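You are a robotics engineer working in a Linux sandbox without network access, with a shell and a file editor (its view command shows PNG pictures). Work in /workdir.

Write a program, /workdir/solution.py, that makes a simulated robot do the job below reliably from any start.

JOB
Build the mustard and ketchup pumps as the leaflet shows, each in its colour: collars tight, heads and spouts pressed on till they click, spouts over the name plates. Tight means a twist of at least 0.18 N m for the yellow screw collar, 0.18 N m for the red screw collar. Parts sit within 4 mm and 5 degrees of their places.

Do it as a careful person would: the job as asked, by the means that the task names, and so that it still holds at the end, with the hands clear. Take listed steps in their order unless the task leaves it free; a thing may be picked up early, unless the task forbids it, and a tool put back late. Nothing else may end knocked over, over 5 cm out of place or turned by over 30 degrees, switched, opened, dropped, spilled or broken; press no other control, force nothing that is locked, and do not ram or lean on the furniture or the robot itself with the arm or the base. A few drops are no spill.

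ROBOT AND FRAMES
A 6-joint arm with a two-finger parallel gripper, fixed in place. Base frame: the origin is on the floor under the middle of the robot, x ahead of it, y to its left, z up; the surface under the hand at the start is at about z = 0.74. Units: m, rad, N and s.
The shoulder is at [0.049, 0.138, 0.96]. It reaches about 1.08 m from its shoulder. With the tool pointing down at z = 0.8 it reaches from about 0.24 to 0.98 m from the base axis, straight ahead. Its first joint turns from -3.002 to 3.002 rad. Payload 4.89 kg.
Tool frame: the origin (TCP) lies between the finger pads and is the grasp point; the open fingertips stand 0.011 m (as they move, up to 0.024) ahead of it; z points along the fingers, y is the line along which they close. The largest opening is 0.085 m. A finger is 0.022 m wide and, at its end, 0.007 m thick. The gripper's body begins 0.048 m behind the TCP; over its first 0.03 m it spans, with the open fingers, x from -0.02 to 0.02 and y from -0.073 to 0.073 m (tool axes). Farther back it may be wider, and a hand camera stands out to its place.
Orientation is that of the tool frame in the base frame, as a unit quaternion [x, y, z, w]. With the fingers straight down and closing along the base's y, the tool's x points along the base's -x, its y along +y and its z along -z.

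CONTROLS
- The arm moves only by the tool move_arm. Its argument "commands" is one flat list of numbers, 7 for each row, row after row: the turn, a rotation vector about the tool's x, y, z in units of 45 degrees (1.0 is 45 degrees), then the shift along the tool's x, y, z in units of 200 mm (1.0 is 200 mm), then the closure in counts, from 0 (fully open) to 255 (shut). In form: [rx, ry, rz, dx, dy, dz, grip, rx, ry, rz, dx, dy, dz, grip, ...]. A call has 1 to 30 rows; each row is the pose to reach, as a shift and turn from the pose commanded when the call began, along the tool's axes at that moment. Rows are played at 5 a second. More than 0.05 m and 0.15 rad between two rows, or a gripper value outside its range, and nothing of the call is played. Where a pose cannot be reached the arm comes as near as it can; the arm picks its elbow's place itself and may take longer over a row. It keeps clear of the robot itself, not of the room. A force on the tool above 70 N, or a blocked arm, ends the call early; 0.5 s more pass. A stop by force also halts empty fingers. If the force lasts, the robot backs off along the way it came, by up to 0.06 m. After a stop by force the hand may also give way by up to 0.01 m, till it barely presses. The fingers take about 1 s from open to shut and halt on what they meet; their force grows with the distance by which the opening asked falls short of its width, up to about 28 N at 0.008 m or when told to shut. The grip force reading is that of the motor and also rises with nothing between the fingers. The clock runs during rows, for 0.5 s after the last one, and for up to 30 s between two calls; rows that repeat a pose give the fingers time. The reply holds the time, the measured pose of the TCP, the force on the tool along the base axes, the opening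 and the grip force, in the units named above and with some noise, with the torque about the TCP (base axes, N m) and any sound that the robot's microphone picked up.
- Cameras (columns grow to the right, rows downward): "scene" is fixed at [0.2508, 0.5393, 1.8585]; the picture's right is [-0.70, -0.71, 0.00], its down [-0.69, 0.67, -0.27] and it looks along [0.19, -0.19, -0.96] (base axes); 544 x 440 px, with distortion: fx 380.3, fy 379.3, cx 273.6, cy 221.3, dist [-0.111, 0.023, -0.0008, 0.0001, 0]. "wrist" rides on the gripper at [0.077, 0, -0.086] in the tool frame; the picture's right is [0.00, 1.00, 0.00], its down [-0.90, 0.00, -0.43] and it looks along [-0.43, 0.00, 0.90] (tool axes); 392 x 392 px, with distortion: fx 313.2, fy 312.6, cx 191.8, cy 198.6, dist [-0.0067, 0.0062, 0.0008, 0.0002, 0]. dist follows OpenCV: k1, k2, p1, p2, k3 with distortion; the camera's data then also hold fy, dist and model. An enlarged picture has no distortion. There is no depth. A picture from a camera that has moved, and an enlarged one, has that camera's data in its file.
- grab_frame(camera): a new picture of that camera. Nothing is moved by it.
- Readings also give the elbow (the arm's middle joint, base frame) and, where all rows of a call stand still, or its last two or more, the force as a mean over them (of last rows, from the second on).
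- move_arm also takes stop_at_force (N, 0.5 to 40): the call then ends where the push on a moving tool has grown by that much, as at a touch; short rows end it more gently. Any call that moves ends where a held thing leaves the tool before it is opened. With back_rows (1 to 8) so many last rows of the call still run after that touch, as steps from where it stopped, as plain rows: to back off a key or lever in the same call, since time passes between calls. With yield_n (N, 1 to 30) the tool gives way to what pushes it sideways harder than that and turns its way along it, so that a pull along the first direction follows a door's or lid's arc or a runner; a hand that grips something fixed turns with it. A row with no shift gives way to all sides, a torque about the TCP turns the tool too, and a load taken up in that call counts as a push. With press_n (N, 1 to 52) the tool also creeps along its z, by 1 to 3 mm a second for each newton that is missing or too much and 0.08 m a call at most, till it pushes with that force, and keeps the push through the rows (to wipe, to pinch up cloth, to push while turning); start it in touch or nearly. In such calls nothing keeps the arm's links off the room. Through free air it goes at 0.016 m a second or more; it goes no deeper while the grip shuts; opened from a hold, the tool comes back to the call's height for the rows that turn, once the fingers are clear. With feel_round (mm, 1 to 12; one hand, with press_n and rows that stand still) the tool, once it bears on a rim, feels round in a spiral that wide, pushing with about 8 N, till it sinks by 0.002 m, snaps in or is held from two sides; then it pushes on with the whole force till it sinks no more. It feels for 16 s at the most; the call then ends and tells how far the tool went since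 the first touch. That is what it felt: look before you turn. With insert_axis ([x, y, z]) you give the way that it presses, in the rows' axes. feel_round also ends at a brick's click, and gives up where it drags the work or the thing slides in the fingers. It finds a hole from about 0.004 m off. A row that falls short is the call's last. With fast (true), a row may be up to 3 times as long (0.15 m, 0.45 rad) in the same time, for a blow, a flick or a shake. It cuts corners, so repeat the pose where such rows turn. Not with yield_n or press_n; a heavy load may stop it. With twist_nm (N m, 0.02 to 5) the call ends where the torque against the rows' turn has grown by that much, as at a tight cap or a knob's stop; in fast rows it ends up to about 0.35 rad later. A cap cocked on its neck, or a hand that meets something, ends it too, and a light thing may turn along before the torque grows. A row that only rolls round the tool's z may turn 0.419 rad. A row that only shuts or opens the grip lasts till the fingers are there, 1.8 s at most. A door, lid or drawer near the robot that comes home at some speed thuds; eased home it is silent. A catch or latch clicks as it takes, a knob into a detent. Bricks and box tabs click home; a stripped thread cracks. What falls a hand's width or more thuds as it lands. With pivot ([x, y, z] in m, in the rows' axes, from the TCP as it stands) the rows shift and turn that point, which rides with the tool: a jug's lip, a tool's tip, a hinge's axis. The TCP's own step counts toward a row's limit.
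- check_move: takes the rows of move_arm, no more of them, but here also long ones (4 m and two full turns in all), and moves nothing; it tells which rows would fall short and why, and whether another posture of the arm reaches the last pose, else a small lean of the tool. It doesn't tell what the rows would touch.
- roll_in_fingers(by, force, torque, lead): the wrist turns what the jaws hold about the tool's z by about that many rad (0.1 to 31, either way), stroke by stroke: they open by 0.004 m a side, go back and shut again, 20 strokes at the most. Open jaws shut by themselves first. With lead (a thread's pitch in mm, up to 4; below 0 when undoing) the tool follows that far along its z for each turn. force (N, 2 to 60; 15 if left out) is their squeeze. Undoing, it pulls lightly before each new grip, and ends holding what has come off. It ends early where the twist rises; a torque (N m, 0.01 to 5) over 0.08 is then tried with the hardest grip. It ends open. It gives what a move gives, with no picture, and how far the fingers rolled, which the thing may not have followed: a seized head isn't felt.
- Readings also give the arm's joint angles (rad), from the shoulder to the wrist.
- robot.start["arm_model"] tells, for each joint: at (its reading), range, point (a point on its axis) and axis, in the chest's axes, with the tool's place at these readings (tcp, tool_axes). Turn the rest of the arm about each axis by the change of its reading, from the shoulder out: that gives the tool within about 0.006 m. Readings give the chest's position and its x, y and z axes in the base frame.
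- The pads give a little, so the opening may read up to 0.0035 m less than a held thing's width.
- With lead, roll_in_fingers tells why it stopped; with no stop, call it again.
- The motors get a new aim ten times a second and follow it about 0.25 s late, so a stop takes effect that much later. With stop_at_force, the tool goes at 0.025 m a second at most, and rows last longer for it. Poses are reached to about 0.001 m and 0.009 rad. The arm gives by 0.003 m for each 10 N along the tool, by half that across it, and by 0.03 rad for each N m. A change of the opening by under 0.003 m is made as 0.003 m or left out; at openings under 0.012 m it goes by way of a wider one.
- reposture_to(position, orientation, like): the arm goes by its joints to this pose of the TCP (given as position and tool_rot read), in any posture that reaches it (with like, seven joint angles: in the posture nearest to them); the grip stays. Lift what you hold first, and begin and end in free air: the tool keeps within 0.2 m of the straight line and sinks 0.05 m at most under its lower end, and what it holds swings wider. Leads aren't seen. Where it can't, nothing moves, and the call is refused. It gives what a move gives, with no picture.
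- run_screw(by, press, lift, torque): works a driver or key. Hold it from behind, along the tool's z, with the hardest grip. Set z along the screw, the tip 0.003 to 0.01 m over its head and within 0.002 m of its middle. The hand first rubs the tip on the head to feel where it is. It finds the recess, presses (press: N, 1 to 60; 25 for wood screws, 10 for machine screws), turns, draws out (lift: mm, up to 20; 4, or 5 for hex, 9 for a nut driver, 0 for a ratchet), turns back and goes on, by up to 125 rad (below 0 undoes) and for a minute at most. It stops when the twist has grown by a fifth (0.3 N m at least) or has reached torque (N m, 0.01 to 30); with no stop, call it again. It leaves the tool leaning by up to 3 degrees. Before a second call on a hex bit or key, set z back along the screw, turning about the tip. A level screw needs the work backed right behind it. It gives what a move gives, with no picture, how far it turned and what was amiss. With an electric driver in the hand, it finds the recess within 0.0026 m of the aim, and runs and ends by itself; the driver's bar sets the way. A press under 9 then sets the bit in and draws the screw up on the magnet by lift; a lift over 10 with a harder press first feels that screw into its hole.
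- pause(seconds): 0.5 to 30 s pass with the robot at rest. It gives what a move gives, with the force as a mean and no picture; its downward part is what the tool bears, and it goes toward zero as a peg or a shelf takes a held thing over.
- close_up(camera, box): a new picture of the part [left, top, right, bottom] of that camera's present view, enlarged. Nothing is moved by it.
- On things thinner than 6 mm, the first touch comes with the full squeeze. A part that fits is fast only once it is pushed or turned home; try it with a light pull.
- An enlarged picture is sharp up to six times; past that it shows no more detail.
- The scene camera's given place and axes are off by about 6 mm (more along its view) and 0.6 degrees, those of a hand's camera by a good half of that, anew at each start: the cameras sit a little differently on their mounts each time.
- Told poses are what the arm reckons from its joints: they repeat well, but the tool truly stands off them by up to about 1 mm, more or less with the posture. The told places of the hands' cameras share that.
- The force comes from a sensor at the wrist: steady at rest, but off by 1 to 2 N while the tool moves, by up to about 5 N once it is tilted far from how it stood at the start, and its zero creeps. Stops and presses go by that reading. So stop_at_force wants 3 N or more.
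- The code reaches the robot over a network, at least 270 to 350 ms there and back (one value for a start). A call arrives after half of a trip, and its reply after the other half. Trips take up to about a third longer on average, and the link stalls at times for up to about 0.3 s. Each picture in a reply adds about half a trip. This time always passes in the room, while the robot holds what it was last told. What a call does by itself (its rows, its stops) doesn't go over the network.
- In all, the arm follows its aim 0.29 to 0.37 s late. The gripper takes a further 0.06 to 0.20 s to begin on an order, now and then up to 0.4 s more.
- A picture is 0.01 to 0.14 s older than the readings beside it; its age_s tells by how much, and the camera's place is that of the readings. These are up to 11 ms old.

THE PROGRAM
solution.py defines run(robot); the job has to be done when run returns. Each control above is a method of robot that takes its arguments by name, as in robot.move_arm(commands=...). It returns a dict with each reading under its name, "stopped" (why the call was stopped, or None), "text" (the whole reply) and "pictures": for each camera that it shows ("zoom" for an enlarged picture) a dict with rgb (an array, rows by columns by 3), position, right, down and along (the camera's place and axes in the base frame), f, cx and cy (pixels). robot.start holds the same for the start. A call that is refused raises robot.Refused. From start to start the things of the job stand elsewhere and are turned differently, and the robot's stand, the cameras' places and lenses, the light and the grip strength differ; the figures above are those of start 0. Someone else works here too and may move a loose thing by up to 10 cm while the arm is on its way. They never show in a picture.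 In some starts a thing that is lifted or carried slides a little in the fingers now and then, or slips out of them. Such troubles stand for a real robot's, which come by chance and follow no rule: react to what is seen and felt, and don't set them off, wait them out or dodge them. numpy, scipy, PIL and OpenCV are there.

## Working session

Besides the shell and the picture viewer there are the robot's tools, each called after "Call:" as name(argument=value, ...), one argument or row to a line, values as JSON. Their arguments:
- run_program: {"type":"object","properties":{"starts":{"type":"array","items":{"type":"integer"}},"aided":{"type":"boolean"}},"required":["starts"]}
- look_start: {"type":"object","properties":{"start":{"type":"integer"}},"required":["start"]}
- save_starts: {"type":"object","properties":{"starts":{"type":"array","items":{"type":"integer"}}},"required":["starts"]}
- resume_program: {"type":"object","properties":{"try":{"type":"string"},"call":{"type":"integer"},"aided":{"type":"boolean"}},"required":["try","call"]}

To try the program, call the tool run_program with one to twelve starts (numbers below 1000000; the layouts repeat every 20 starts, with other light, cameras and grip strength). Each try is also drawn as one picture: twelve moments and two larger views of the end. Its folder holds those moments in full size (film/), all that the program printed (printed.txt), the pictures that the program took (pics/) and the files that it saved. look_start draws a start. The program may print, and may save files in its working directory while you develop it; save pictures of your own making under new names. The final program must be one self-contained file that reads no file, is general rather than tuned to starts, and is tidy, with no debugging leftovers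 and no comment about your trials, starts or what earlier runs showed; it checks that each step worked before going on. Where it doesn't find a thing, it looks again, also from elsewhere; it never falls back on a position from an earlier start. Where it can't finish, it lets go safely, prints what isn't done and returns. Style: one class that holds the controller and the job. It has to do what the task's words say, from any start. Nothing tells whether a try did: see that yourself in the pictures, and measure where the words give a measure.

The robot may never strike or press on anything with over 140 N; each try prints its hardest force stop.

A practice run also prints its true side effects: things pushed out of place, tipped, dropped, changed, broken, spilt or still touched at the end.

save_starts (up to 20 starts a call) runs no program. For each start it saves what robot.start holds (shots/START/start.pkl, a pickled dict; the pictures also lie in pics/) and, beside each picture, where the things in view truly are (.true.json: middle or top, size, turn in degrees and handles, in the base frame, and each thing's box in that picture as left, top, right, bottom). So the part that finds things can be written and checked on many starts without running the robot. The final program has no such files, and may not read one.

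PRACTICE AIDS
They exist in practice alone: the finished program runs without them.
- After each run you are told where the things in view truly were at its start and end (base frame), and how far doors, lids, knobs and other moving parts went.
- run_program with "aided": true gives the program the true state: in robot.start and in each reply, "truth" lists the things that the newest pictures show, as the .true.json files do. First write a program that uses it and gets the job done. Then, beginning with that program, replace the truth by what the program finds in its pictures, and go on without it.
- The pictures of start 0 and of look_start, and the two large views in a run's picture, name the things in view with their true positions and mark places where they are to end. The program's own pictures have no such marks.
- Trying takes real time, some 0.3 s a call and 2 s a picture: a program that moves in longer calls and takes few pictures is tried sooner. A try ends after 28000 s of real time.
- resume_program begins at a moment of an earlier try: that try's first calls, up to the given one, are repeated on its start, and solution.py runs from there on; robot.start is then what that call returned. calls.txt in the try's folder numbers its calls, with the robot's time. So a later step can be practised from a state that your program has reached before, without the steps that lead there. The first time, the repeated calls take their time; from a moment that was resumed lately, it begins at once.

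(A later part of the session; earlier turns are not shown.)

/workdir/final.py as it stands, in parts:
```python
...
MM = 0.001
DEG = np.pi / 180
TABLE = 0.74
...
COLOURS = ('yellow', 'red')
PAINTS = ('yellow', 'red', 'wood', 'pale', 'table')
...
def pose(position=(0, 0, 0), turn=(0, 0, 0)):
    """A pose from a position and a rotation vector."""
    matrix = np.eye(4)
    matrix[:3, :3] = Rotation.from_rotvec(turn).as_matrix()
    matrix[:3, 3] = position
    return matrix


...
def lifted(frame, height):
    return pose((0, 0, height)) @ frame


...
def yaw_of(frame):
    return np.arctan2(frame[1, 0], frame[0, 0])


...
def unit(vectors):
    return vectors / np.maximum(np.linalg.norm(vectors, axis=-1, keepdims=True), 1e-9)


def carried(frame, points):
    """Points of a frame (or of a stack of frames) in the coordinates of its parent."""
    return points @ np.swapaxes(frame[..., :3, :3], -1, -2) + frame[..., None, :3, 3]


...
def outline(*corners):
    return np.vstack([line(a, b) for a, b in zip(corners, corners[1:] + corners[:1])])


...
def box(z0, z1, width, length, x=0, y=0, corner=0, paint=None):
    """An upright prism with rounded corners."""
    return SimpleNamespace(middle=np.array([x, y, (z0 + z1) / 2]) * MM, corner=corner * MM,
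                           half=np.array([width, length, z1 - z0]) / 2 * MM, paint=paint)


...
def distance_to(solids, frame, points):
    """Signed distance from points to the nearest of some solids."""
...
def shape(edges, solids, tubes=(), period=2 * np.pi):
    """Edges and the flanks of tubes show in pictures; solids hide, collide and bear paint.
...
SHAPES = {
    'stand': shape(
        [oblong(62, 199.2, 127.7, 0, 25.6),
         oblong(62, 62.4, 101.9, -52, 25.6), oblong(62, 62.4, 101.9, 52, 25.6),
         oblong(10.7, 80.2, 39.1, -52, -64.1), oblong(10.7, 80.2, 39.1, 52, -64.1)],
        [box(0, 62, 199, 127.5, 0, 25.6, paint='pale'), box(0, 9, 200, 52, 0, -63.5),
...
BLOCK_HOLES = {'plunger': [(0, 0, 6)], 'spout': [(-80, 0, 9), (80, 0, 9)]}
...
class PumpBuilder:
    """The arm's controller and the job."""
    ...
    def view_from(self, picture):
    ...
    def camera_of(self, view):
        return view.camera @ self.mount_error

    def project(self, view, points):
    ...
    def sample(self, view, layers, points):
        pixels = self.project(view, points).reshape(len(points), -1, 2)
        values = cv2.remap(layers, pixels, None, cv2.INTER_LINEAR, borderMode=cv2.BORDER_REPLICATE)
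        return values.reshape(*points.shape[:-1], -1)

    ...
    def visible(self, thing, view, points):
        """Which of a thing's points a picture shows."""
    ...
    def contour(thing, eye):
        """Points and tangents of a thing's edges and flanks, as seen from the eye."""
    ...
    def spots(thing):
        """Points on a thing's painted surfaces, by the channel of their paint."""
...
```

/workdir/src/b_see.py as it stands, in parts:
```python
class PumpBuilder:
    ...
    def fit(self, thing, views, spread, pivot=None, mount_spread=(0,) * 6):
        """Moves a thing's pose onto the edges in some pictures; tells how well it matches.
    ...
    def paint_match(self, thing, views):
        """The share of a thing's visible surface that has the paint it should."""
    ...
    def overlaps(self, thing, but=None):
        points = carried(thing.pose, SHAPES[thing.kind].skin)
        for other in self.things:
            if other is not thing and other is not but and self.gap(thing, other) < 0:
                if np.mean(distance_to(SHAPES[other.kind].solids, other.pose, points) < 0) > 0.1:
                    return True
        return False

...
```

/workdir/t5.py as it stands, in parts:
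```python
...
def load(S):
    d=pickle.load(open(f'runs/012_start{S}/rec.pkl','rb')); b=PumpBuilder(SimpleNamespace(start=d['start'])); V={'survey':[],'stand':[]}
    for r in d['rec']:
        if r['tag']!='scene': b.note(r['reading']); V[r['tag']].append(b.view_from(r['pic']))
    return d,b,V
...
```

Call:
run_program(
  starts=[0,1,2,3],
  aided=true,
)

```text
start 0: the program ran to its end; ended at 952 s after 539 calls; force stops 0; side effects: none; picture: runs/020_start0/film.png
truly, at the start (base frame, m): pump stand middle [0.541, 0.315, 0.771], turned -178.0 degrees; sauce well middle [0.585, 0.481, 0.787], turned -82.0 degrees; yellow pump plate middle [0.372, 0.731, 0.755], turned 85.0 degrees; pump barrel middle [0.395, 0.526, 0.799], turned -110.0 degrees; yellow plunger middle [0.72, 0.525, 0.822], turned -102.0 degrees; sauce well middle [0.524, 0.16, 0.787], turned -71.0 degrees; red pump plate middle [0.457, -0.126, 0.755], turned 81.0 degrees; pump barrel middle [0.697, 0.317, 0.799], turned -55.0 degrees; red plunger middle [0.693, 0.076, 0.822], turned -101.0 degrees; yellow screw collar middle [0.709, 0.701, 0.752], turned -114.0 degrees; yellow pump head middle [0.627, 0.567, 0.753], turned 128.0 degrees; yellow spout middle [0.712, 0.609, 0.788], turned -102.0 degrees; red screw collar middle [0.517, 0.037, 0.752], turned 117.0 degrees; red spout middle [0.653, 0.003, 0.788], turned -101.0 degrees; drying block middle [0.693, 0.076, 0.757], turned -101.0 degrees; pump leaflet middle [0.895, 0.297, 0.873], turned -91.0 degrees
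truly, at the end (base frame, m): pump stand middle [0.541, 0.315, 0.771], turned -178.0 degrees; sauce well middle [0.585, 0.481, 0.787], turned -82.0 degrees; yellow pump plate middle [0.372, 0.731, 0.755], turned 85.0 degrees; pump barrel middle [0.394, 0.526, 0.799], turned -110.0 degrees; yellow plunger middle [0.758, 0.091, 0.773], turned -127.0 degrees; sauce well middle [0.524, 0.16, 0.787], turned -71.0 degrees; pump barrel middle [0.696, 0.315, 0.799], turned -58.0 degrees; red plunger middle [0.667, 0.066, 0.838], turned -110.0 degrees; yellow screw collar middle [0.709, 0.701, 0.752], turned -114.0 degrees; yellow pump head middle [0.805, 0.032, 0.759], turned 42.0 degrees; yellow spout middle [0.712, 0.609, 0.787], turned -102.0 degrees; red screw collar middle [0.517, 0.035, 0.752], turned 117.0 degrees; red pump head middle [0.669, -0.112, 0.753], turned 57.0 degrees; red spout middle [0.652, 0.001, 0.787], turned -99.0 degrees; drying block middle [0.693, 0.074, 0.757], turned -102.0 degrees

start 1: the program ran to its end; ended at 543 s after 313 calls; force stops 0; side effects: none; picture: runs/020_start1/film.png
truly, at the start (base frame, m): pump stand middle [0.608, 0.219, 0.771], turned 0.0 degrees; sauce well middle [0.58, 0.471, 0.787], turned -171.0 degrees; yellow pump plate middle [0.445, 0.497, 0.755], turned 7.0 degrees; pump barrel middle [0.897, 0.414, 0.799], turned 104.0 degrees; yellow plunger middle [0.717, 0.5, 0.822], turned -122.0 degrees; sauce well middle [0.558, 0.056, 0.787], turned 92.0 degrees; red pump plate middle [0.636, -0.25, 0.755], turned 4.0 degrees; pump barrel middle [0.416, -0.045, 0.799], turned -76.0 degrees; red plunger middle [0.68, -0.018, 0.822], turned -76.0 degrees; yellow screw collar middle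 [0.775, 0.671, 0.752], turned 23.0 degrees; yellow pump head middle [0.62, 0.702, 0.753], turned 128.0 degrees; yellow spout middle [0.739, 0.58, 0.788], turned -122.0 degrees; red screw collar middle [0.554, -0.178, 0.752], turned 8.0 degrees; red pump head middle [0.745, -0.204, 0.753], turned 16.0 degrees; red spout middle [0.676, -0.101, 0.788], turned -76.0 degrees; drying block middle [0.68, -0.018, 0.757], turned -76.0 degrees
truly, at the end (base frame, m): pump stand middle [0.608, 0.219, 0.771], turned 0.0 degrees; sauce well middle [0.58, 0.471, 0.787], turned -171.0 degrees; yellow pump plate middle [0.445, 0.497, 0.755], turned 7.0 degrees; pump barrel middle [0.897, 0.414, 0.799], turned 104.0 degrees; yellow plunger middle [0.717, 0.499, 0.822], turned -121.0 degrees; sauce well middle [0.558, 0.056, 0.787], turned 92.0 degrees; red pump plate middle [0.636, -0.25, 0.755], turned 4.0 degrees; pump barrel middle [0.428, 0.07, 0.754], turned -139.0 degrees; red plunger middle [0.681, -0.019, 0.822], turned -71.0 degrees; yellow screw collar middle [0.775, 0.671, 0.752], turned 23.0 degrees; yellow pump head middle [0.62, 0.702, 0.753], turned 128.0 degrees; yellow spout middle [0.739, 0.58, 0.787], turned -122.0 degrees; red screw collar middle [0.462, -0.198, 0.752], turned 9.0 degrees; red pump head middle [0.681, -0.019, 0.899], turned 38.0 degrees; red spout middle [0.668, -0.099, 0.797], turned -82.0 degrees; drying block middle [0.681, -0.018, 0.757], turned -76.0 degrees

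start 2: the program ran to its end; ended at 1120 s after 677 calls; force stops 0; side effects: none; picture: runs/020_start2/film.png
truly, at the start (base frame, m): pump stand middle [0.657, 0.209, 0.771], turned 91.0 degrees; sauce well middle [0.397, 0.224, 0.787], turned -168.0 degrees; yellow pump plate middle [0.443, 0.617, 0.755], turned -100.0 degrees; pump barrel middle [0.6, 0.663, 0.799], turned 77.0 degrees; yellow plunger middle [0.665, 0.445, 0.822], turned -85.0 degrees; sauce well middle [0.309, 0.044, 0.787], turned 105.0 degrees; red pump plate middle [0.548, -0.023, 0.755], turned -46.0 degrees; pump barrel middle [0.598, -0.142, 0.799], turned 74.0 degrees; red plunger middle [0.705, -0.06, 0.822], turned -67.0 degrees; yellow screw collar middle [0.83, 0.491, 0.752], turned 126.0 degrees; yellow pump head middle [0.494, 0.431, 0.753], turned -94.0 degrees; yellow spout middle [0.634, 0.523, 0.788], turned -85.0 degrees; red screw collar middle [0.576, -0.22, 0.752], turned -178.0 degrees; red pump head middle [0.499, 0.147, 0.753], turned 26.0 degrees; red spout middle [0.713, -0.144, 0.788], turned -67.0 degrees; drying block middle [0.665, 0.445, 0.757], turned -85.0 degrees
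truly, at the end (base frame, m): pump stand middle [0.657, 0.209, 0.771], turned 91.0 degrees; sauce well middle [0.397, 0.224, 0.787], turned -168.0 degrees; yellow pump plate middle [0.443, 0.617, 0.755], turned -100.0 degrees; pump barrel middle [0.597, 0.662, 0.799], turned 77.0 degrees; yellow plunger middle [0.666, 0.446, 0.822], turned -85.0 degrees; red pump plate middle [0.548, -0.023, 0.755], turned -46.0 degrees; pump barrel middle [0.6, -0.147, 0.799], turned 74.0 degrees; red plunger middle [0.704, -0.063, 0.822], turned -68.0 degrees; yellow screw collar middle [0.83, 0.491, 0.752], turned 126.0 degrees; yellow pump head middle [0.495, 0.433, 0.753], turned -94.0 degrees; yellow spout middle [0.633, 0.524, 0.787], turned -86.0 degrees; red screw collar middle [0.576, -0.224, 0.752], turned -177.0 degrees; red pump head middle [0.704, -0.063, 0.899], turned 8.0 degrees; red spout middle [0.71, -0.145, 0.787], turned -72.0 degrees; drying block middle [0.704, -0.063, 0.757], turned -68.0 degrees

start 3: the program ran to its end; ended at 1007 s after 589 calls; force stops 0; side effects: none; picture: runs/020_start3/film.png
truly, at the start (base frame, m): pump stand middle [0.699, 0.201, 0.771], turned -151.0 degrees; sauce well middle [0.551, 0.388, 0.787], turned -110.0 degrees; yellow pump plate middle [0.62, 0.485, 0.755], turned -101.0 degrees; pump barrel middle [0.825, 0.574, 0.799], turned -155.0 degrees; yellow plunger middle [0.736, 0.491, 0.822], turned -85.0 degrees; sauce well middle [0.493, 0.045, 0.787], turned 34.0 degrees; red pump plate middle [0.688, -0.051, 0.755], turned 0.0 degrees; pump barrel middle [0.55, -0.236, 0.799], turned 145.0 degrees; red plunger middle [0.779, -0.111, 0.822], turned -87.0 degrees; yellow screw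 collar middle [0.661, 0.662, 0.752], turned 150.0 degrees; yellow pump head middle [0.496, 0.165, 0.753], turned 162.0 degrees; yellow spout middle [0.705, 0.569, 0.788], turned -85.0 degrees; red screw collar middle [0.539, -0.116, 0.752], turned -2.0 degrees; red pump head middle [0.403, 0.019, 0.753], turned 9.0 degrees; red spout middle [0.759, -0.192, 0.788], turned -87.0 degrees
truly, at the end (base frame, m): pump stand middle [0.699, 0.201, 0.771], turned -151.0 degrees; sauce well middle [0.551, 0.388, 0.787], turned -110.0 degrees; yellow pump plate middle [0.62, 0.485, 0.755], turned -101.0 degrees; pump barrel middle [0.825, 0.574, 0.799], turned -155.0 degrees; yellow plunger middle [0.736, 0.491, 0.822], turned -85.0 degrees; sauce well middle [0.493, 0.045, 0.787], turned 34.0 degrees; red pump plate middle [0.688, -0.051, 0.755], turned 0.0 degrees; pump barrel middle [0.551, -0.235, 0.799], turned 145.0 degrees; red plunger middle [0.78, -0.111, 0.822], turned -98.0 degrees; yellow screw collar middle [0.661, 0.662, 0.752], turned 150.0 degrees; yellow pump head middle [0.496, 0.164, 0.753], turned 163.0 degrees; yellow spout middle [0.705, 0.567, 0.787], turned -82.0 degrees; red screw collar middle [0.537, -0.116, 0.752], turned -2.0 degrees; red pump head middle [0.78, -0.111, 0.899], turned -12.0 degrees; red spout middle [0.759, -0.193, 0.787], turned -86.0 degrees; drying block middle [0.78, -0.111, 0.757], turned -87.0 degrees
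```

```bash
cd /workdir; for f in runs/020_start*/log.txt; do echo == $f $(grep -c ^ok $f); grep -nvE '^ok [a-z ]+\[ ?-?[01]\. +-?[01]\. +-?[012]\.\] [012]$' $f | cut -c1-260; done
```

```text
== runs/020_start0/log.txt 36
7:SLIP yellow pump head lift height 0.045 the head was lost: it slipped out of the fingers
8:   -> [0.627 0.567 0.74 ] {'name': 'yellow pump head', 'centre': [0.632, 0.622, 0.753], 'size': [0.035, 0.035, 0.026], 'yaw': 128.0, 'tilt': 0, 'foot_top_z': [0.74, 0.766]}
16:ok red spout [-0.  0.  3.] 3
30:ok yellow plunger [-1. -0. -8.] 1
31:gone yellow plunger {'name': 'yellow plunger', 'centre': [0.717, 0.525, 0.873], 'size': [0.017, 0.017, 0.152], 'yaw': -102.0, 'tilt': 2, 'foot_top_z': [0.797, 0.949]}
32:ok red plunger [   1.    4. -164.] 0
33:ok red plunger [ -22.   -8. -146.] 20
34:gone red plunger {'name': 'red plunger', 'centre': [0.67, 0.067, 0.839], 'size': [0.017, 0.017, 0.152], 'yaw': -107.0, 'tilt': 20, 'foot_top_z': [0.763, 0.914]}
35:ok red spout [1. 0. 3.] 3
36:ok red spout [0. 1. 2.] 3
37:ok red spout [0. 0. 2.] 3
== runs/020_start1/log.txt 18
2:SLIP pump barrel lift height 0.045 the barrel was lost: it slipped out of the fingers
3:   -> [ 0.415 -0.045  0.74 ] {'name': 'pump barrel', 'centre': [0.416, -0.045, 0.799], 'size': [0.033, 0.033, 0.119], 'yaw': -77.0, 'tilt': 0, 'foot_top_z': [0.74, 0.859]}
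7:ok yellow plunger [   1.   -1. -164.] 0
8:ok yellow plunger [  -1.   -1. -163.] 0
9:ok yellow plunger [   1.   -0. -163.] 0
10:ok red plunger [-0.  0. -5.] 1
11:gone red plunger {'name': 'red plunger', 'centre': [0.679, -0.017, 0.876], 'size': [0.017, 0.017, 0.152], 'yaw': -76.0, 'tilt': 1, 'foot_top_z': [0.799, 0.952]}
13:ok red spout [-1.  1.  1.] 3
14:ok red spout [1. 2. 2.] 3
15:SLIP red screw collar lift height 0.045 the collar was lost: it slipped out of the fingers
16:   -> [ 0.554 -0.178  0.74 ] {'name': 'red screw collar', 'centre': [0.462, -0.2, 0.752], 'size': [0.044, 0.044, 0.024], 'yaw': 9.0, 'tilt': 0, 'foot_top_z': [0.74, 0.764]}
17:ok pump barrel [-2. -0.  1.] 1
18:SLIP pump barrel carry height 0.171 the barrel was lost: it slipped out of the fingers
19:   -> [ 0.417 -0.045  0.74 ] {'name': 'pump barrel', 'centre': [0.428, 0.07, 0.754], 'size': [0.033, 0.033, 0.119], 'yaw': -139.0, 'tilt': 88, 'foot_top_z': [0.729, 0.78]}
20:gone red pump head {'name': 'red pump head', 'centre': [0.681, -0.019, 0.899], 'size': [0.035, 0.035, 0.026], 'yaw': 38.0, 'tilt': 1, 'foot_top_z': [0.886, 0.912]}
24:gone red spout {'name': 'red spout', 'centre': [0.668, -0.099, 0.797], 'size': [0.018, 0.066, 0.076], 'yaw': -82.0, 'tilt': 18, 'foot_top_z': [0.75, 0.843]}
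== runs/020_start2/log.txt 46
5:ok pump barrel [-2.  0. -1.] 0
6:ok pump barrel [-0.  2.  1.] 0
13:ok yellow plunger [  -1.    1. -163.] 0
14:ok yellow plunger [   2.   -1. -162.] 0
15:ok yellow plunger [  -0.    0. -162.] 0
16:ok red plunger [ 0.  0. -5.] 0
17:gone red plunger {'name': 'red plunger', 'centre': [0.704, -0.06, 0.877], 'size': [0.017, 0.017, 0.152], 'yaw': -68.0, 'tilt': 1, 'foot_top_z': [0.801, 0.953]}
19:ok yellow spout [ 1. -0.  3.] 3
20:ok yellow spout [1. 0. 2.] 3
23:ok red spout [ 1. -1.  2.] 3
24:ok red screw collar [-1.  2. -1.] 0
29:ok pump barrel [2. 1. 0.] 0
36:gone red pump head {'name': 'red pump head', 'centre': [0.705, -0.061, 0.899], 'size': [0.035, 0.035, 0.026], 'yaw': 9.0, 'tilt': 1, 'foot_top_z': [0.886, 0.912]}
40:ok yellow spout [ 1. -1.  3.] 3
41:ok yellow spout [-1. -1.  2.] 3
42:ok yellow spout [1. 0. 2.] 3
43:ok red spout [0. 0. 3.] 3
44:ok red spout [0. 0. 3.] 1
45:ok red spout [1. 0. 1.] 3
== runs/020_start3/log.txt 40
10:ok yellow plunger [   9.    5. -163.] 0
11:ok yellow plunger [   8.    6. -163.] 0
12:ok yellow plunger [   7.    6. -162.] 0
13:ok red plunger [-1. -1. -6.] 0
14:gone red plunger {'name': 'red plunger', 'centre': [0.777, -0.11, 0.875], 'size': [0.017, 0.017, 0.152], 'yaw': -88.0, 'tilt': 1, 'foot_top_z': [0.799, 0.951]}
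16:ok yellow spout [-1.  0.  2.] 3
17:ok yellow spout [ 1. -0.  1.] 3
20:ok red spout [0. 0. 2.] 3
30:gone red pump head {'name': 'red pump head', 'centre': [0.78, -0.11, 0.899], 'size': [0.035, 0.035, 0.026], 'yaw': -12.0, 'tilt': 1, 'foot_top_z': [0.886, 0.912]}
34:ok yellow spout [-0. -1.  3.] 3
35:ok yellow spout [-0.  0.  3.] 3
36:ok yellow spout [0. 0. 3.] 3
37:ok red spout [-0.  1.  2.] 3
38:ok red spout [ 0. -0.  2.] 3
39:ok red spout [0. 0. 3.] 3
```

```bash
cd /workdir
cat > rv.py <<'E'
# replay helper: load a run's record and draw fits
import pickle,sys
exec(open('/workdir/final.py').read())
from PIL import Image
np.set_printoptions(precision=2,suppress=True,linewidth=200)
class Rec:
    def __init__(s,run):
        s.R=pickle.load(open(f'/workdir/runs/{run}/rec.pkl','rb')); s.b=PumpBuilder(SimpleNamespace(start=pickle.load(open('/workdir/shots/0/start.pkl','rb'))))
    def view(s,i):
        p=s.R['pics'][i]; s.b.tool=p['tool']; s.b.opening=p['opening']; v=s.b.view_from({**p['pic'],'rgb':cv2.imdecode(p['pic']['rgb'],1)}); v.rgb=cv2.imdecode(p['pic']['rgb'],1); return v
    def fitrec(s,i,kind=None):
        r=[r for r in s.R['rec'] if r['views'][0]==i and kind in(None,r['kind'])][0]; b=s.b
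        b.mount_error=r['mount']; b.things=[SimpleNamespace(kind=k,colour=c,pose=T) for k,c,T in r['things']]
        t=SimpleNamespace(kind=r['kind'],colour=r['colour'],pose=r['after']); b.things.append(t); return r,t
    def draw(s,v,things,size=600,spots=True,crop=True):
        b=s.b; P=np.vstack([b.project(v,carried(t.pose,SHAPES[t.kind].skin)) for t in things]).clip(0,v.rgb.shape[0]-1); c=(P.min(0)+P.max(0))/2; h=(P.max(0)-P.min(0)).max()*.6+5
        if not crop: h=v.rgb.shape[0]/2; c=np.array([h,h])
        k=size/2/h; M=np.array([[k,0,size/2-k*c[0]],[0,k,size/2-k*c[1]]]); im=cv2.warpAffine(v.rgb,M,(size,size),flags=cv2.INTER_CUBIC)
        def dots(p,col):
            for q in b.project(v,p)@M[:,:2].T+M[:,2]: cv2.circle(im,(int(q[0]),int(q[1])),1,col,-1)
        for t in things:
            p,_=b.contour(t,b.camera_of(v)[:3,3]); dots(p[b.visible(t,v,p)],(255,0,255))
            if spots:
                for ch,p in b.spots(t).items():
                    p=p[b.visible(t,v,p)]
                    if len(p): ok=b.sample(v,v.paint,p)[:,ch]>.5; dots(p[ok],(0,255,0)); dots(p[~ok],(0,0,255))
        return im
def save(ims,name,cols=3):
    ims=ims+[0*ims[0]]*(-len(ims)%cols); Image.fromarray(np.vstack([np.hstack(ims[i:i+cols]) for i in range(0,len(ims),cols)])).save(f'/workdir/v/{name}.png')
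E
cat > t9.py <<'E'
from rv import *
ims=[]
for run,L in (('019_start0',(52,119,122)),('019_start1',(82,86,54))):
    R=Rec(run)
    for i in L:
        r,t=R.fitrec(i); ims.append(R.draw(R.view(i),[t],500))
save(ims,'p')
E
python3 t9.py
```

```text
(no output)
```

View /workdir/v/p.png

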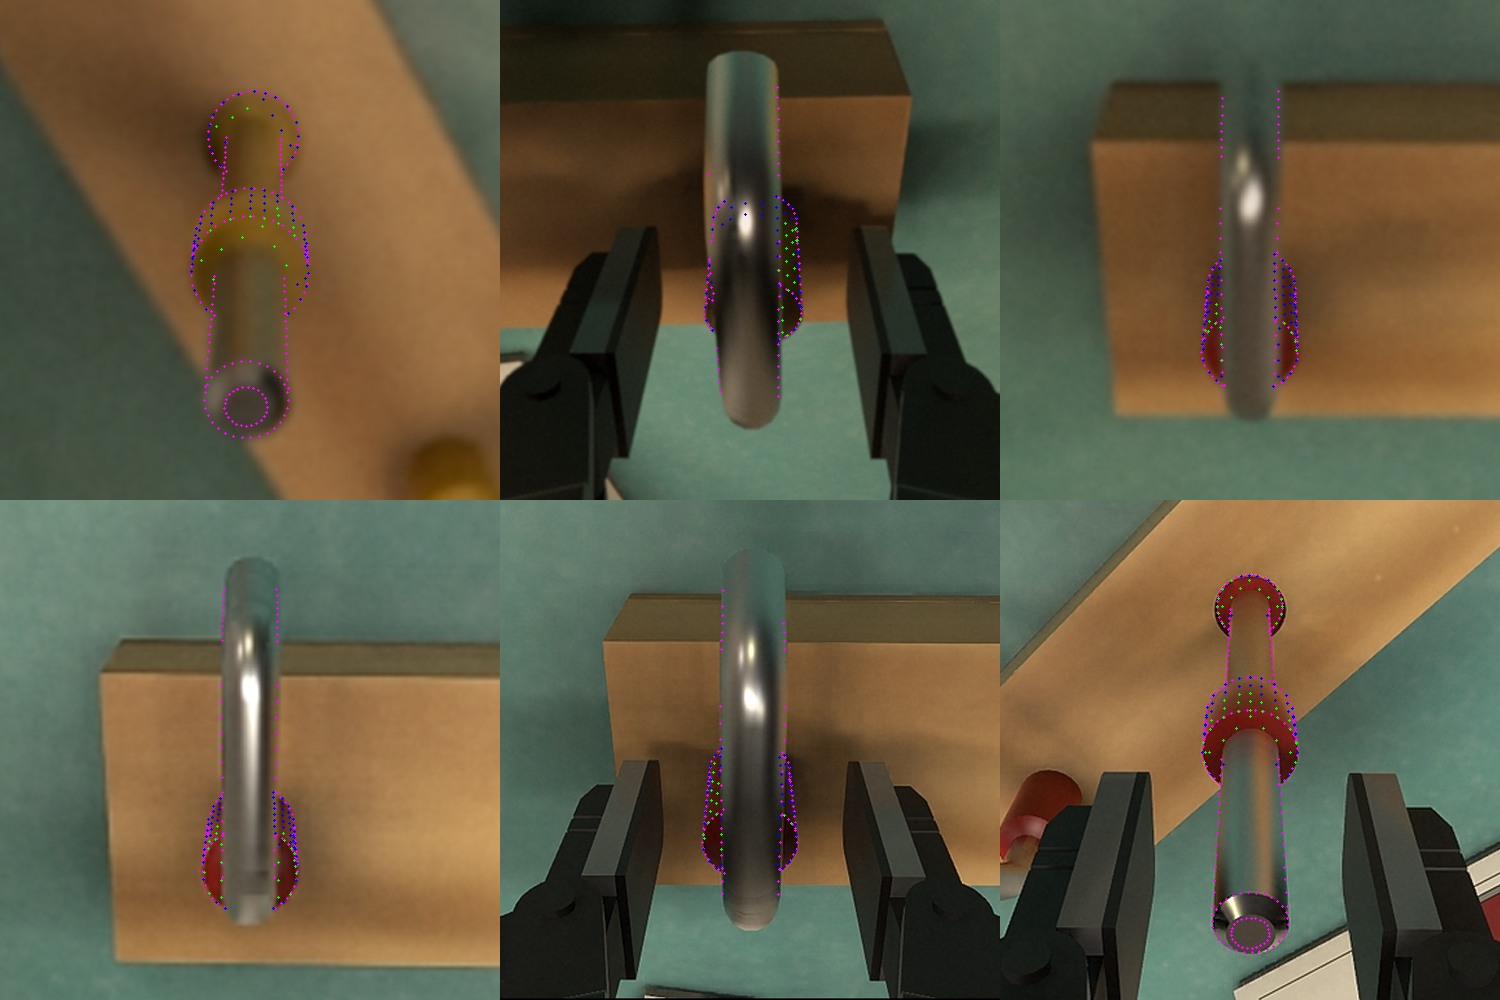

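```bash
cd /workdir; grep -n "block v\|plunger\|spout" runs/019_start13/log.txt | cut -c1-200; grep -h -A12 "STEP spout yellow" runs/019_start[01]/log.txt | cut -c1-190; cat > t9.py <<'E'
from rv import *
R=Rec('019_start13'); ims=[]
for r in R.R['rec']:
    if r['kind']=='block':
        for i in r['views']:
            _,t=R.fitrec(r['views'][0],'block'); ims.append(R.draw(R.view(i),[t],500,False,False))
_,t=R.fitrec(1,'leaflet')
for i in range(1,13):
    v=R.view(i); p,_=R.b.contour(t,v.camera[:3,3])
    if R.b.visible(t,v,p).sum()>20: ims.append(R.draw(v,[t],500,False,False))
save(ims,'p',4)
E
python3 t9.py
```

```text
17:[61 140s 191r]   fit block v18 m=0.66 paint=0.72  d [-0.16 -0.17  0.  ] [ 0.    0.   -0.02] truth_err [ 0.17 -0.6   0.  ] yaw -0.0 tilt 0.0/0 
18:[67 150s 200r]   fit block v20 m=0.66 paint=0.72  d [0.27 0.53 0.  ] [ 0.    0.   -0.14] truth_err [ 0.75 -0.37  0.  ] yaw -0.1 tilt 0.0/0 
19:[67 150s 201r]  detect plunger yellow 4 [0.39] (array([0.83, 0.5 , 0.75]), 'truth_err [ 0.52  0.01 -1.  ] yaw -0.0 tilt 0.2/0')
20:[67 150s 201r]  detect plunger red 4 [0.36] (array([0.79, 0.04, 0.75]), 'truth_err [ 1.22 -1.12 -1.  ] yaw 0.0 tilt 0.1/0')
21:[67 150s 202r]  detect spout yellow 4 [] None
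22:[108 214s 255r]  detect spout yellow 16 [] None
23:[146 276s 300r]  detect spout yellow 28 [] None
[542 1093s 1063r] STEP spout yellow
[542 1093s 1063r]  hold cost 0.97 centre [ 0.  0. 41.] tilt 11 roll 0.82 at [0.733, 0.604, 0.806]
[547 1102s 1068r]   fit spout v118 m=0.55 paint=0.37  d [ 0.05  0.5  -0.  ] [ 0.38 -0.1  -0.01] truth_err [ 0.25 -0.47 -1.27] yaw -0.2 tilt 1.0/2 
[551 1108s 1071r]   fit spout v119 m=0.63 paint=0.32  d [ 0.3  -0.2   0.02] [-0.21  0.32  0.1 ] truth_err [ 0.76 -0.57 -1.14] yaw -0.1 tilt 0.6/2 
[557 1119s 1078r]   fit spout v120 m=0.62 paint=0.40 hand d [-0.32  0.68 -0.28] [0.21 0.01 0.3 ] truth_err [ 0.65 -0.78 -1.38] yaw -0.3 tilt 0.2/1 
[557 1119s 1078r]   fit plate v120 m=0.71 paint=0.61  d [-0.4  -1.05  0.05] [ 0.02 -0.   -0.49] truth_err [ 0.96 -1.64 -1.38] yaw 0.4 tilt 0.7/0 
[561 1126s 1084r]    reply move_arm stopped: stopped in row 8: the force on the tool changed by as much a heard: None F [0.4, -1.1, 1.2] p [0.593, 0.3246, 0.8878] w 0.0181 
[562 1128s 1087r]    reply move_arm stopped:  heard: snap F [-1.2, -0.9, 23.4] p [0.5924, 0.325, 0.8853] w 0.0181 
[563 1129s 1088r]  insert True [0 0] dz -2.1 w 18.1
[567 1134s 1092r]   fit spout v121 m=0.63 paint=0.83  d [ 0.01 -0.08  0.69] [0.04 0.06 0.17] truth_err [ 0.43 -1.1  -1.49] yaw -0.8 tilt 0.4/0 
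[567 1134s 1092r] STEP spout red
[567 1134s 1092r]  hold cost 1.00 centre [ 0.  0. 41.] tilt 11 roll -0.04 at [0.674, -0.002, 0.806]
[573 1143s 1097r]   fit spout v122 m=0.54 paint=0.17  d [-0.05 -0.19 -0.01] [-0.17  0.02 -0.6 ] truth_err [ 0.1  -0.68 -1.29] yaw -0.5 tilt 0.8/2 
--
[408 881s 925r] STEP spout yellow
[408 881s 925r]  hold cost 0.90 centre [ 0.  0. 41.] tilt 1 roll 1.10 at [0.759, 0.569, 0.806]
[413 890s 929r]   fit spout v78 m=0.63 paint=0.60  d [-0.26 -0.4   0.01] [-0.28  0.15 -0.37] truth_err [-0.78  1.17 -1.45] yaw -0.4 tilt 1.1/2 
[417 898s 933r]   fit spout v79 m=0.74 paint=0.54  d [ 0.43 -0.04  0.03] [ 0.6   0.05 -0.21] truth_err [-0.26  0.81 -1.27] yaw -0.6 tilt 0.7/2 
[425 912s 942r]   fit spout v80 m=0.65 paint=0.46 hand d [-0.64  0.18 -0.75] [-0.04  0.34 -0.14] truth_err [-0.81  0.67 -0.2 ] yaw -0.3 tilt 0.2/1 
[425 912s 942r]   fit plate v80 m=0.70 paint=0.60  d [-0.18 -0.38  0.03] [-0.    0.   -1.04] truth_err [ 0.18 -1.12 -1.69] yaw 0.4 tilt 0.3/0 
[429 920s 948r]    reply move_arm stopped: stopped in row 8: the force on the tool changed by as much a heard: None F [-0.1, 0.8, 1.8] p [0.5554, 0.2106, 0.8877] w 0.0179 
[430 922s 951r]    reply move_arm stopped:  heard: snap F [-4.9, 0.1, 26.3] p [0.5559, 0.2111, 0.8863] w 0.0179 
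[431 923s 953r]  insert True [0 0] dz -0.9 w 17.9
[435 927s 957r]   fit spout v81 m=0.79 paint=0.87  d [-0.26  0.25  0.61] [-0.19  0.1   0.15] truth_err [-0.61 -0.07 -0.18] yaw -0.7 tilt 0.4/0 
[435 927s 957r] STEP spout red
[435 927s 957r]  hold cost 0.84 centre [ 0.  0. 41.] tilt 1 roll -0.61 at [0.698, -0.095, 0.806]
[440 936s 962r]   fit spout v82 m=0.61 paint=0.29  d [ 0.3   0.75 -0.01] [ 0.27  0.08 -0.16] truth_err [-0.04  0.64 -1.45] yaw 0.1 tilt 1.1/2 
```

View /workdir/v/p.png

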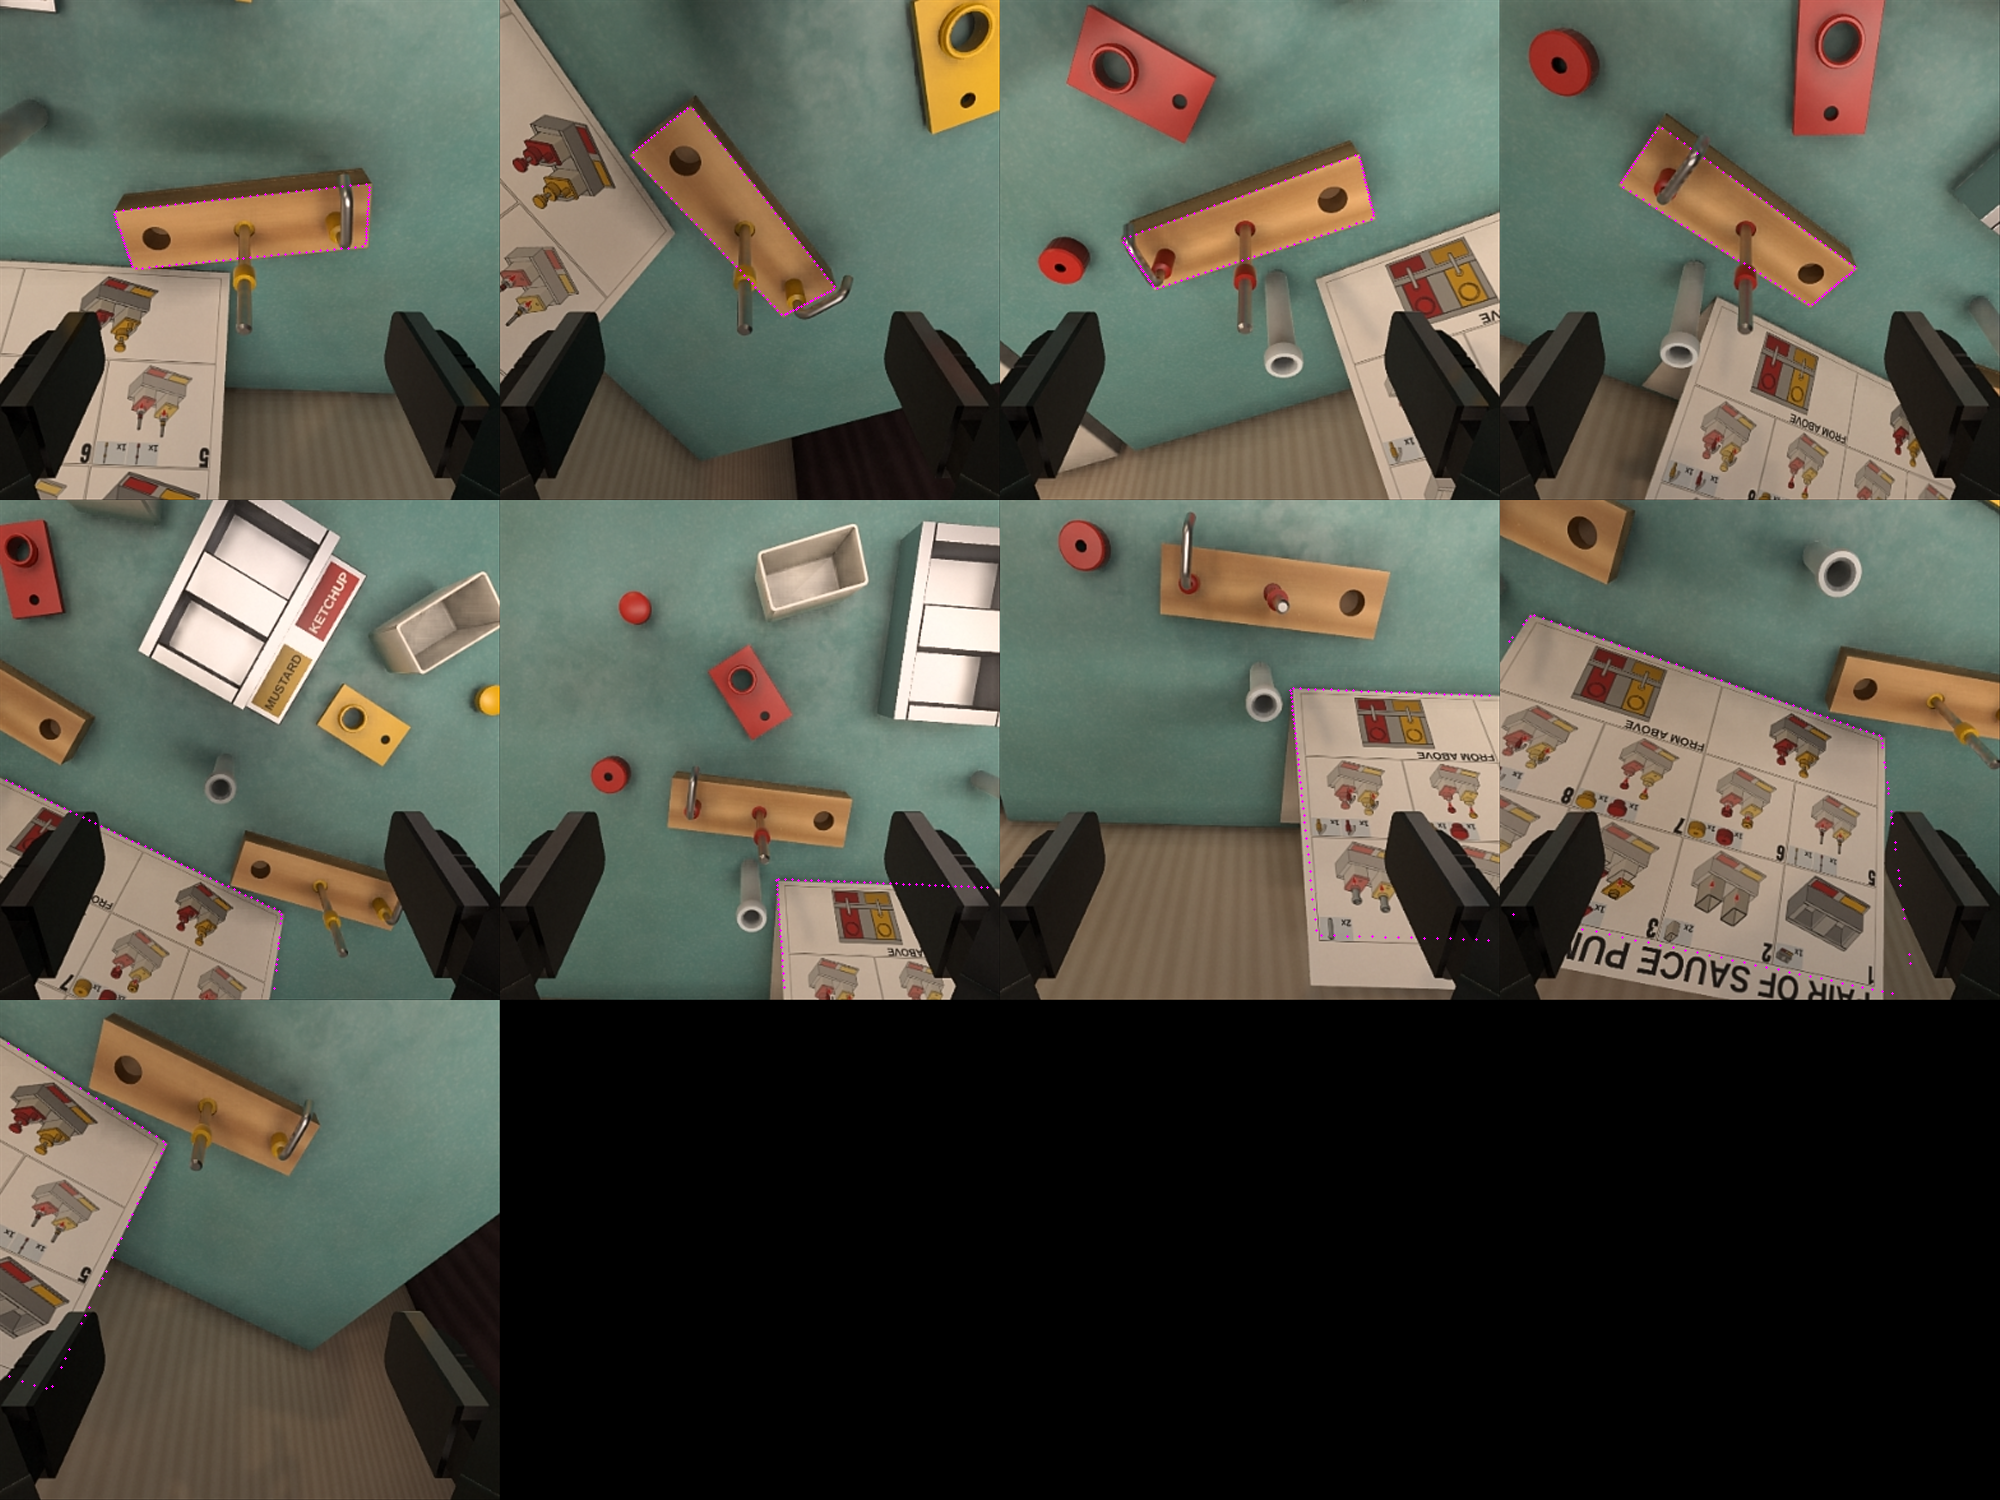

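```bash
cd /workdir; cat > t9.py <<'E'
from rv import *
import rv
R=Rec('019_start13'); r,t=R.fitrec(20,'block'); b=R.b; V=[R.view(i) for i in (18,19,20,21)]
for block in [x for x in b.things if x.kind=='block']:
  for hole in BLOCK_HOLES['spout']:
    for yaw in (0,np.pi):
        s=SimpleNamespace(kind='spout',colour='yellow',pose=block.pose@pose(np.array(hole)*MM,(0,0,yaw))); print(s.pose[:3,3],round(yaw_of(s.pose)/DEG),round(b.paint_match(s,V),2),b.overlaps(s,but=block),round(b.fit(s,V,(1,1,0,1,1,4)),2),round(b.paint_match(s,V),2))
data=[]
for run in ('019_start13','019_start0','019_start1','019_start8'):
    R=Rec(run); r,t=R.fitrec(1,'leaflet'); T=[u for p in R.R['pics'] for u in p['truth'] if 'leaflet' in u['name']][0]; print(T)
    t.pose=pose((*T['centre'][:2],TABLE),(0,0,T['yaw']*DEG)); data.append((R,t,[R.view(i) for i in range(1,13)]))
for yt in (0,15,30,38,46,60):
  for zt in (255,265,275):
    SHAPES['leaflet'].edges=[outline((-210,-96,0),(210,-96,0),(210,yt,zt),(-210,yt,zt))]; SHAPES['leaflet'].solids=[box(0,1,1,1)]
    print(yt,zt,[round(R.b.fit(SimpleNamespace(kind='leaflet',colour=None,pose=t.pose),V,(1,1,0,0,0,.2)),2) for R,t,V in data])
E
python3 t9.py
```

```text
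[0.84 0.42 0.75] 100 0.0 False 0.23 0.0
[0.84 0.42 0.75] -80 0.01 False 0.23 0.01
[0.81 0.58 0.75] 100 0.12 False 0.55 0.14
[0.81 0.58 0.75] -80 0.15 False 0.72 0.17
[ 0.78 -0.04  0.75] 85 0.01 False 0.58 0.01
[ 0.78 -0.04  0.75] -95 0.01 False 0.77 0.01
[0.8  0.12 0.75] 85 0.01 False 0.25 0.01
[0.8  0.12 0.75] -95 0.01 False 0.27 0.01
{'name': 'pump leaflet', 'centre': [0.991, 0.283, 0.873], 'size': [0.42, 0.193, 0.265], 'yaw': -90.0, 'tilt': 0, 'foot_top_z': [0.74, 1.005]}
{'name': 'pump leaflet', 'centre': [0.895, 0.297, 0.873], 'size': [0.42, 0.193, 0.265], 'yaw': -91.0, 'tilt': 0, 'foot_top_z': [0.74, 1.005]}
{'name': 'pump leaflet', 'centre': [0.893, 0.113, 0.873], 'size': [0.42, 0.193, 0.265], 'yaw': -86.0, 'tilt': 0, 'foot_top_z': [0.74, 1.005]}
{'name': 'pump leaflet', 'centre': [1.045, 0.21, 0.873], 'size': [0.42, 0.193, 0.265], 'yaw': -91.0, 'tilt': 0, 'foot_top_z': [0.74, 1.005]}
0 255 [np.float64(0.52), np.float64(0.39), np.float64(0.41), np.float64(0.58)]
0 265 [np.float64(0.51), np.float64(0.38), np.float64(0.42), np.float64(0.64)]
0 275 [np.float64(0.54), np.float64(0.38), np.float64(0.43), np.float64(0.64)]
15 255 [np.float64(0.58), np.float64(0.41), np.float64(0.43), np.float64(0.63)]
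15 265 [np.float64(0.56), np.float64(0.41), np.float64(0.44), np.float64(0.65)]
15 275 [np.float64(0.57), np.float64(0.4), np.float64(0.44), np.float64(0.67)]
30 255 [np.float64(0.62), np.float64(0.47), np.float64(0.48), np.float64(0.66)]
30 265 [np.float64(0.61), np.float64(0.45), np.float64(0.47), np.float64(0.67)]
30 275 [np.float64(0.6), np.float64(0.43), np.float64(0.46), np.float64(0.67)]
38 255 [np.float64(0.65), np.float64(0.52), np.float64(0.54), np.float64(0.68)]
38 265 [np.float64(0.65), np.float64(0.49), np.float64(0.5), np.float64(0.68)]
38 275 [np.float64(0.65), np.float64(0.46), np.float64(0.47), np.float64(0.68)]
46 255 [np.float64(0.65), np.float64(0.53), np.float64(0.53), np.float64(0.62)]
46 265 [np.float64(0.65), np.float64(0.52), np.float64(0.56), np.float64(0.69)]
46 275 [np.float64(0.66), np.float64(0.5), np.float64(0.54), np.float64(0.69)]
60 255 [np.float64(0.61), np.float64(0.45), np.float64(0.42), np.float64(0.63)]
60 265 [np.float64(0.62), np.float64(0.48), np.float64(0.44), np.float64(0.63)]
60 275 [np.float64(0.68), np.float64(0.5), np.float64(0.48), np.float64(0.63)]
```

```bash
cd /workdir; cat > t9.py <<'E'
from rv import *
for run in ('019_start13','019_start0','019_start1','019_start8'):
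    R=Rec(run); b=R.b; S={}
    def add(t,V):
        for v in V:
            hsv=cv2.cvtColor(cv2.blur(v.rgb,(3,3)).astype(np.float32),cv2.COLOR_RGB2HSV); hsv[...,0]=(hsv[...,0]+60)%360-60
            for ch,p in b.spots(t).items():
                eye=b.camera_of(v)[:3,3]; ok=b.visible(t,v,p)&(distance_to(SHAPES[t.kind].solids,t.pose,p+2*MM*unit(eye-p))>.9*MM)
                if ok.any(): S.setdefault((t.kind,PAINTS[ch]),[]).append(b.sample(v,hsv,p[ok]))
    for r in R.R['rec']:
        if r['match']>.45:
            _,t=R.fitrec(r['views'][0],r['kind']); add(t,[R.view(i) for i in r['views']])
    if '13' in run:
        r,t=R.fitrec(20,'block'); V=[R.view(i) for i in (18,19,20,21)]
        bl=[x for x in b.things if x.kind=='block']
        for block,c in zip(bl,COLOURS):
            add(SimpleNamespace(kind='spout',colour=c,pose=block.pose@pose(np.array((-80*np.sign(np.sin(yaw_of(block.pose)))*(-1 if c=='yellow' else 1),0,9))*MM,(0,0,np.pi))),V)
            add(SimpleNamespace(kind='plunger',colour=c,pose=lifted(block.pose,.006)),V)
    print(run)
    for k in sorted(S,key=lambda k:k[::-1]):
        a=np.vstack(S[k]); print('  ',k,len(a),'hue',np.percentile(a[:,0],[10,50,90]).round(),'sat',np.percentile(a[:,1],[10,50,90]),'val',np.percentile(a[:,2],[10,50,90]).round())
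E
python3 t9.py
```

```text
019_start13
   ('leaflet', 'pale') 458 hue [27. 30. 40.] sat [0.2  0.23 0.36] val [ 29. 152. 184.]
   ('stand', 'pale') 585 hue [18. 25. 63.] sat [0.1  0.14 0.2 ] val [ 55. 127. 208.]
   ('plunger', 'red') 128 hue [ 6. 15. 25.] sat [0.42 0.7  0.82] val [ 96. 117. 152.]
   ('spout', 'red') 74 hue [ 7. 11. 24.] sat [0.58 0.75 0.88] val [ 87. 118. 158.]
   ('stand', 'red') 327 hue [ 4.  8. 16.] sat [0.24 0.47 0.71] val [117. 159. 200.]
   ('block', 'wood') 260 hue [28. 30. 45.] sat [0.28 0.54 0.6 ] val [104. 145. 190.]
   ('plunger', 'yellow') 128 hue [33. 37. 43.] sat [0.54 0.74 0.89] val [100. 129. 172.]
   ('spout', 'yellow') 102 hue [33. 35. 37.] sat [0.65 0.86 0.94] val [ 96. 120. 169.]
   ('stand', 'yellow') 336 hue [31. 35. 39.] sat [0.28 0.58 0.75] val [122. 168. 213.]
019_start0
   ('barrel', 'pale') 1079 hue [36. 42. 59.] sat [0.17 0.22 0.35] val [ 37.  99. 151.]
   ('stand', 'pale') 685 hue [32. 35. 53.] sat [0.14 0.2  0.26] val [ 57. 132. 221.]
   ('well', 'pale') 1082 hue [35. 36. 55.] sat [0.2  0.32 0.37] val [ 62. 101. 163.]
   ('collar', 'red') 888 hue [ 6.  7. 17.] sat [0.52 0.79 0.87] val [ 61. 109. 148.]
   ('head', 'red') 562 hue [ 5.  7. 15.] sat [0.54 0.76 0.89] val [ 53. 108. 146.]
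   ('plate', 'red') 673 hue [ 6.  8. 19.] sat [0.37 0.68 0.85] val [ 80. 138. 174.]
   ('plunger', 'red') 120 hue [ 7. 15. 27.] sat [0.37 0.7  0.85] val [ 68. 107. 147.]
   ('spout', 'red') 66 hue [15. 20. 26.] sat [0.47 0.61 0.73] val [ 85. 101. 120.]
   ('stand', 'red') 374 hue [ 6. 14. 28.] sat [0.24 0.43 0.72] val [130. 169. 207.]
   ('block', 'wood') 260 hue [29. 32. 44.] sat [0.34 0.59 0.64] val [101. 144. 179.]
   ('collar', 'yellow') 987 hue [37. 39. 45.] sat [0.58 0.89 0.95] val [ 53. 108. 153.]
   ('head', 'yellow') 553 hue [36. 39. 45.] sat [0.58 0.85 0.96] val [ 57.  90. 170.]
   ('plate', 'yellow') 551 hue [35. 38. 45.] sat [0.4  0.74 0.92] val [ 55. 143. 191.]
   ('plunger', 'yellow') 157 hue [33. 37. 44.] sat [0.52 0.74 0.88] val [ 68. 111. 134.]
   ('spout', 'yellow') 113 hue [32. 37. 52.] sat [0.23 0.59 0.91] val [ 32.  74. 112.]
   ('stand', 'yellow') 368 hue [34. 36. 39.] sat [0.29 0.6  0.77] val [129. 177. 219.]
019_start1
   ('barrel', 'pale') 1118 hue [ 40.  60. 113.] sat [0.09 0.12 0.25] val [ 33.  96. 167.]
   ('leaflet', 'pale') 398 hue [ 38.  41. 101.] sat [0.17 0.2  0.3 ] val [ 36. 158. 196.]
   ('stand', 'pale') 684 hue [36. 40. 98.] sat [0.06 0.12 0.17] val [ 67. 139. 233.]
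   ('well', 'pale') 886 hue [38. 40. 85.] sat [0.14 0.23 0.29] val [ 63. 109. 178.]
   ('collar', 'red') 1058 hue [ 5.  6. 16.] sat [0.45 0.73 0.84] val [ 62. 120. 161.]
   ('head', 'red') 541 hue [ 5.  6. 16.] sat [0.47 0.74 0.84] val [ 58. 107. 162.]
   ('plate', 'red') 478 hue [ 5.  6. 21.] sat [0.25 0.64 0.79] val [102. 140. 182.]
   ('plunger', 'red') 114 hue [ 6. 12. 23.] sat [0.38 0.69 0.81] val [ 76. 116. 143.]
   ('spout', 'red') 111 hue [11. 18. 32.] sat [0.4  0.63 0.73] val [ 43.  91. 114.]
   ('stand', 'red') 579 hue [ 5. 11. 20.] sat [0.23 0.49 0.72] val [122. 165. 208.]
   ('block', 'wood') 258 hue [31. 34. 51.] sat [0.3  0.52 0.59] val [109. 152. 197.]
   ('collar', 'yellow') 1115 hue [39. 43. 49.] sat [0.61 0.86 0.95] val [ 51. 106. 186.]
   ('head', 'yellow') 538 hue [40. 42. 49.] sat [0.56 0.9  0.98] val [ 63.  96. 187.]
   ('plate', 'yellow') 733 hue [39. 41. 48.] sat [0.45 0.7  0.96] val [ 77. 148. 208.]
   ('plunger', 'yellow') 114 hue [33. 39. 42.] sat [0.56 0.74 0.88] val [ 60. 103. 133.]
   ('spout', 'yellow') 84 hue [35. 40. 52.] sat [0.3  0.74 0.9 ] val [ 30.  81. 119.]
   ('stand', 'yellow') 572 hue [38. 40. 42.] sat [0.3  0.59 0.77] val [112. 172. 219.]
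019_start8
   ('leaflet', 'pale') 404 hue [41. 52. 96.] sat [0.09 0.11 0.25] val [ 32. 150. 192.]
   ('stand', 'pale') 677 hue [ 49.  90. 174.] sat [0.03 0.05 0.11] val [ 59. 127. 193.]
   ('well', 'pale') 888 hue [ 42.  51. 109.] sat [0.09 0.15 0.24] val [ 51.  99. 157.]
   ('plate', 'red') 385 hue [ 3.  5. 11.] sat [0.36 0.64 0.81] val [ 84. 121. 152.]
   ('stand', 'red') 523 hue [ 2.  4. 17.] sat [0.12 0.34 0.6 ] val [143. 166. 212.]
   ('block', 'wood') 260 hue [32. 36. 58.] sat [0.25 0.48 0.55] val [ 91. 126. 165.]
   ('plate', 'yellow') 655 hue [41. 46. 93.] sat [0.27 0.71 0.92] val [ 48. 127. 192.]
   ('stand', 'yellow') 527 hue [42. 44. 46.] sat [0.21 0.55 0.76] val [128. 175. 203.]
```

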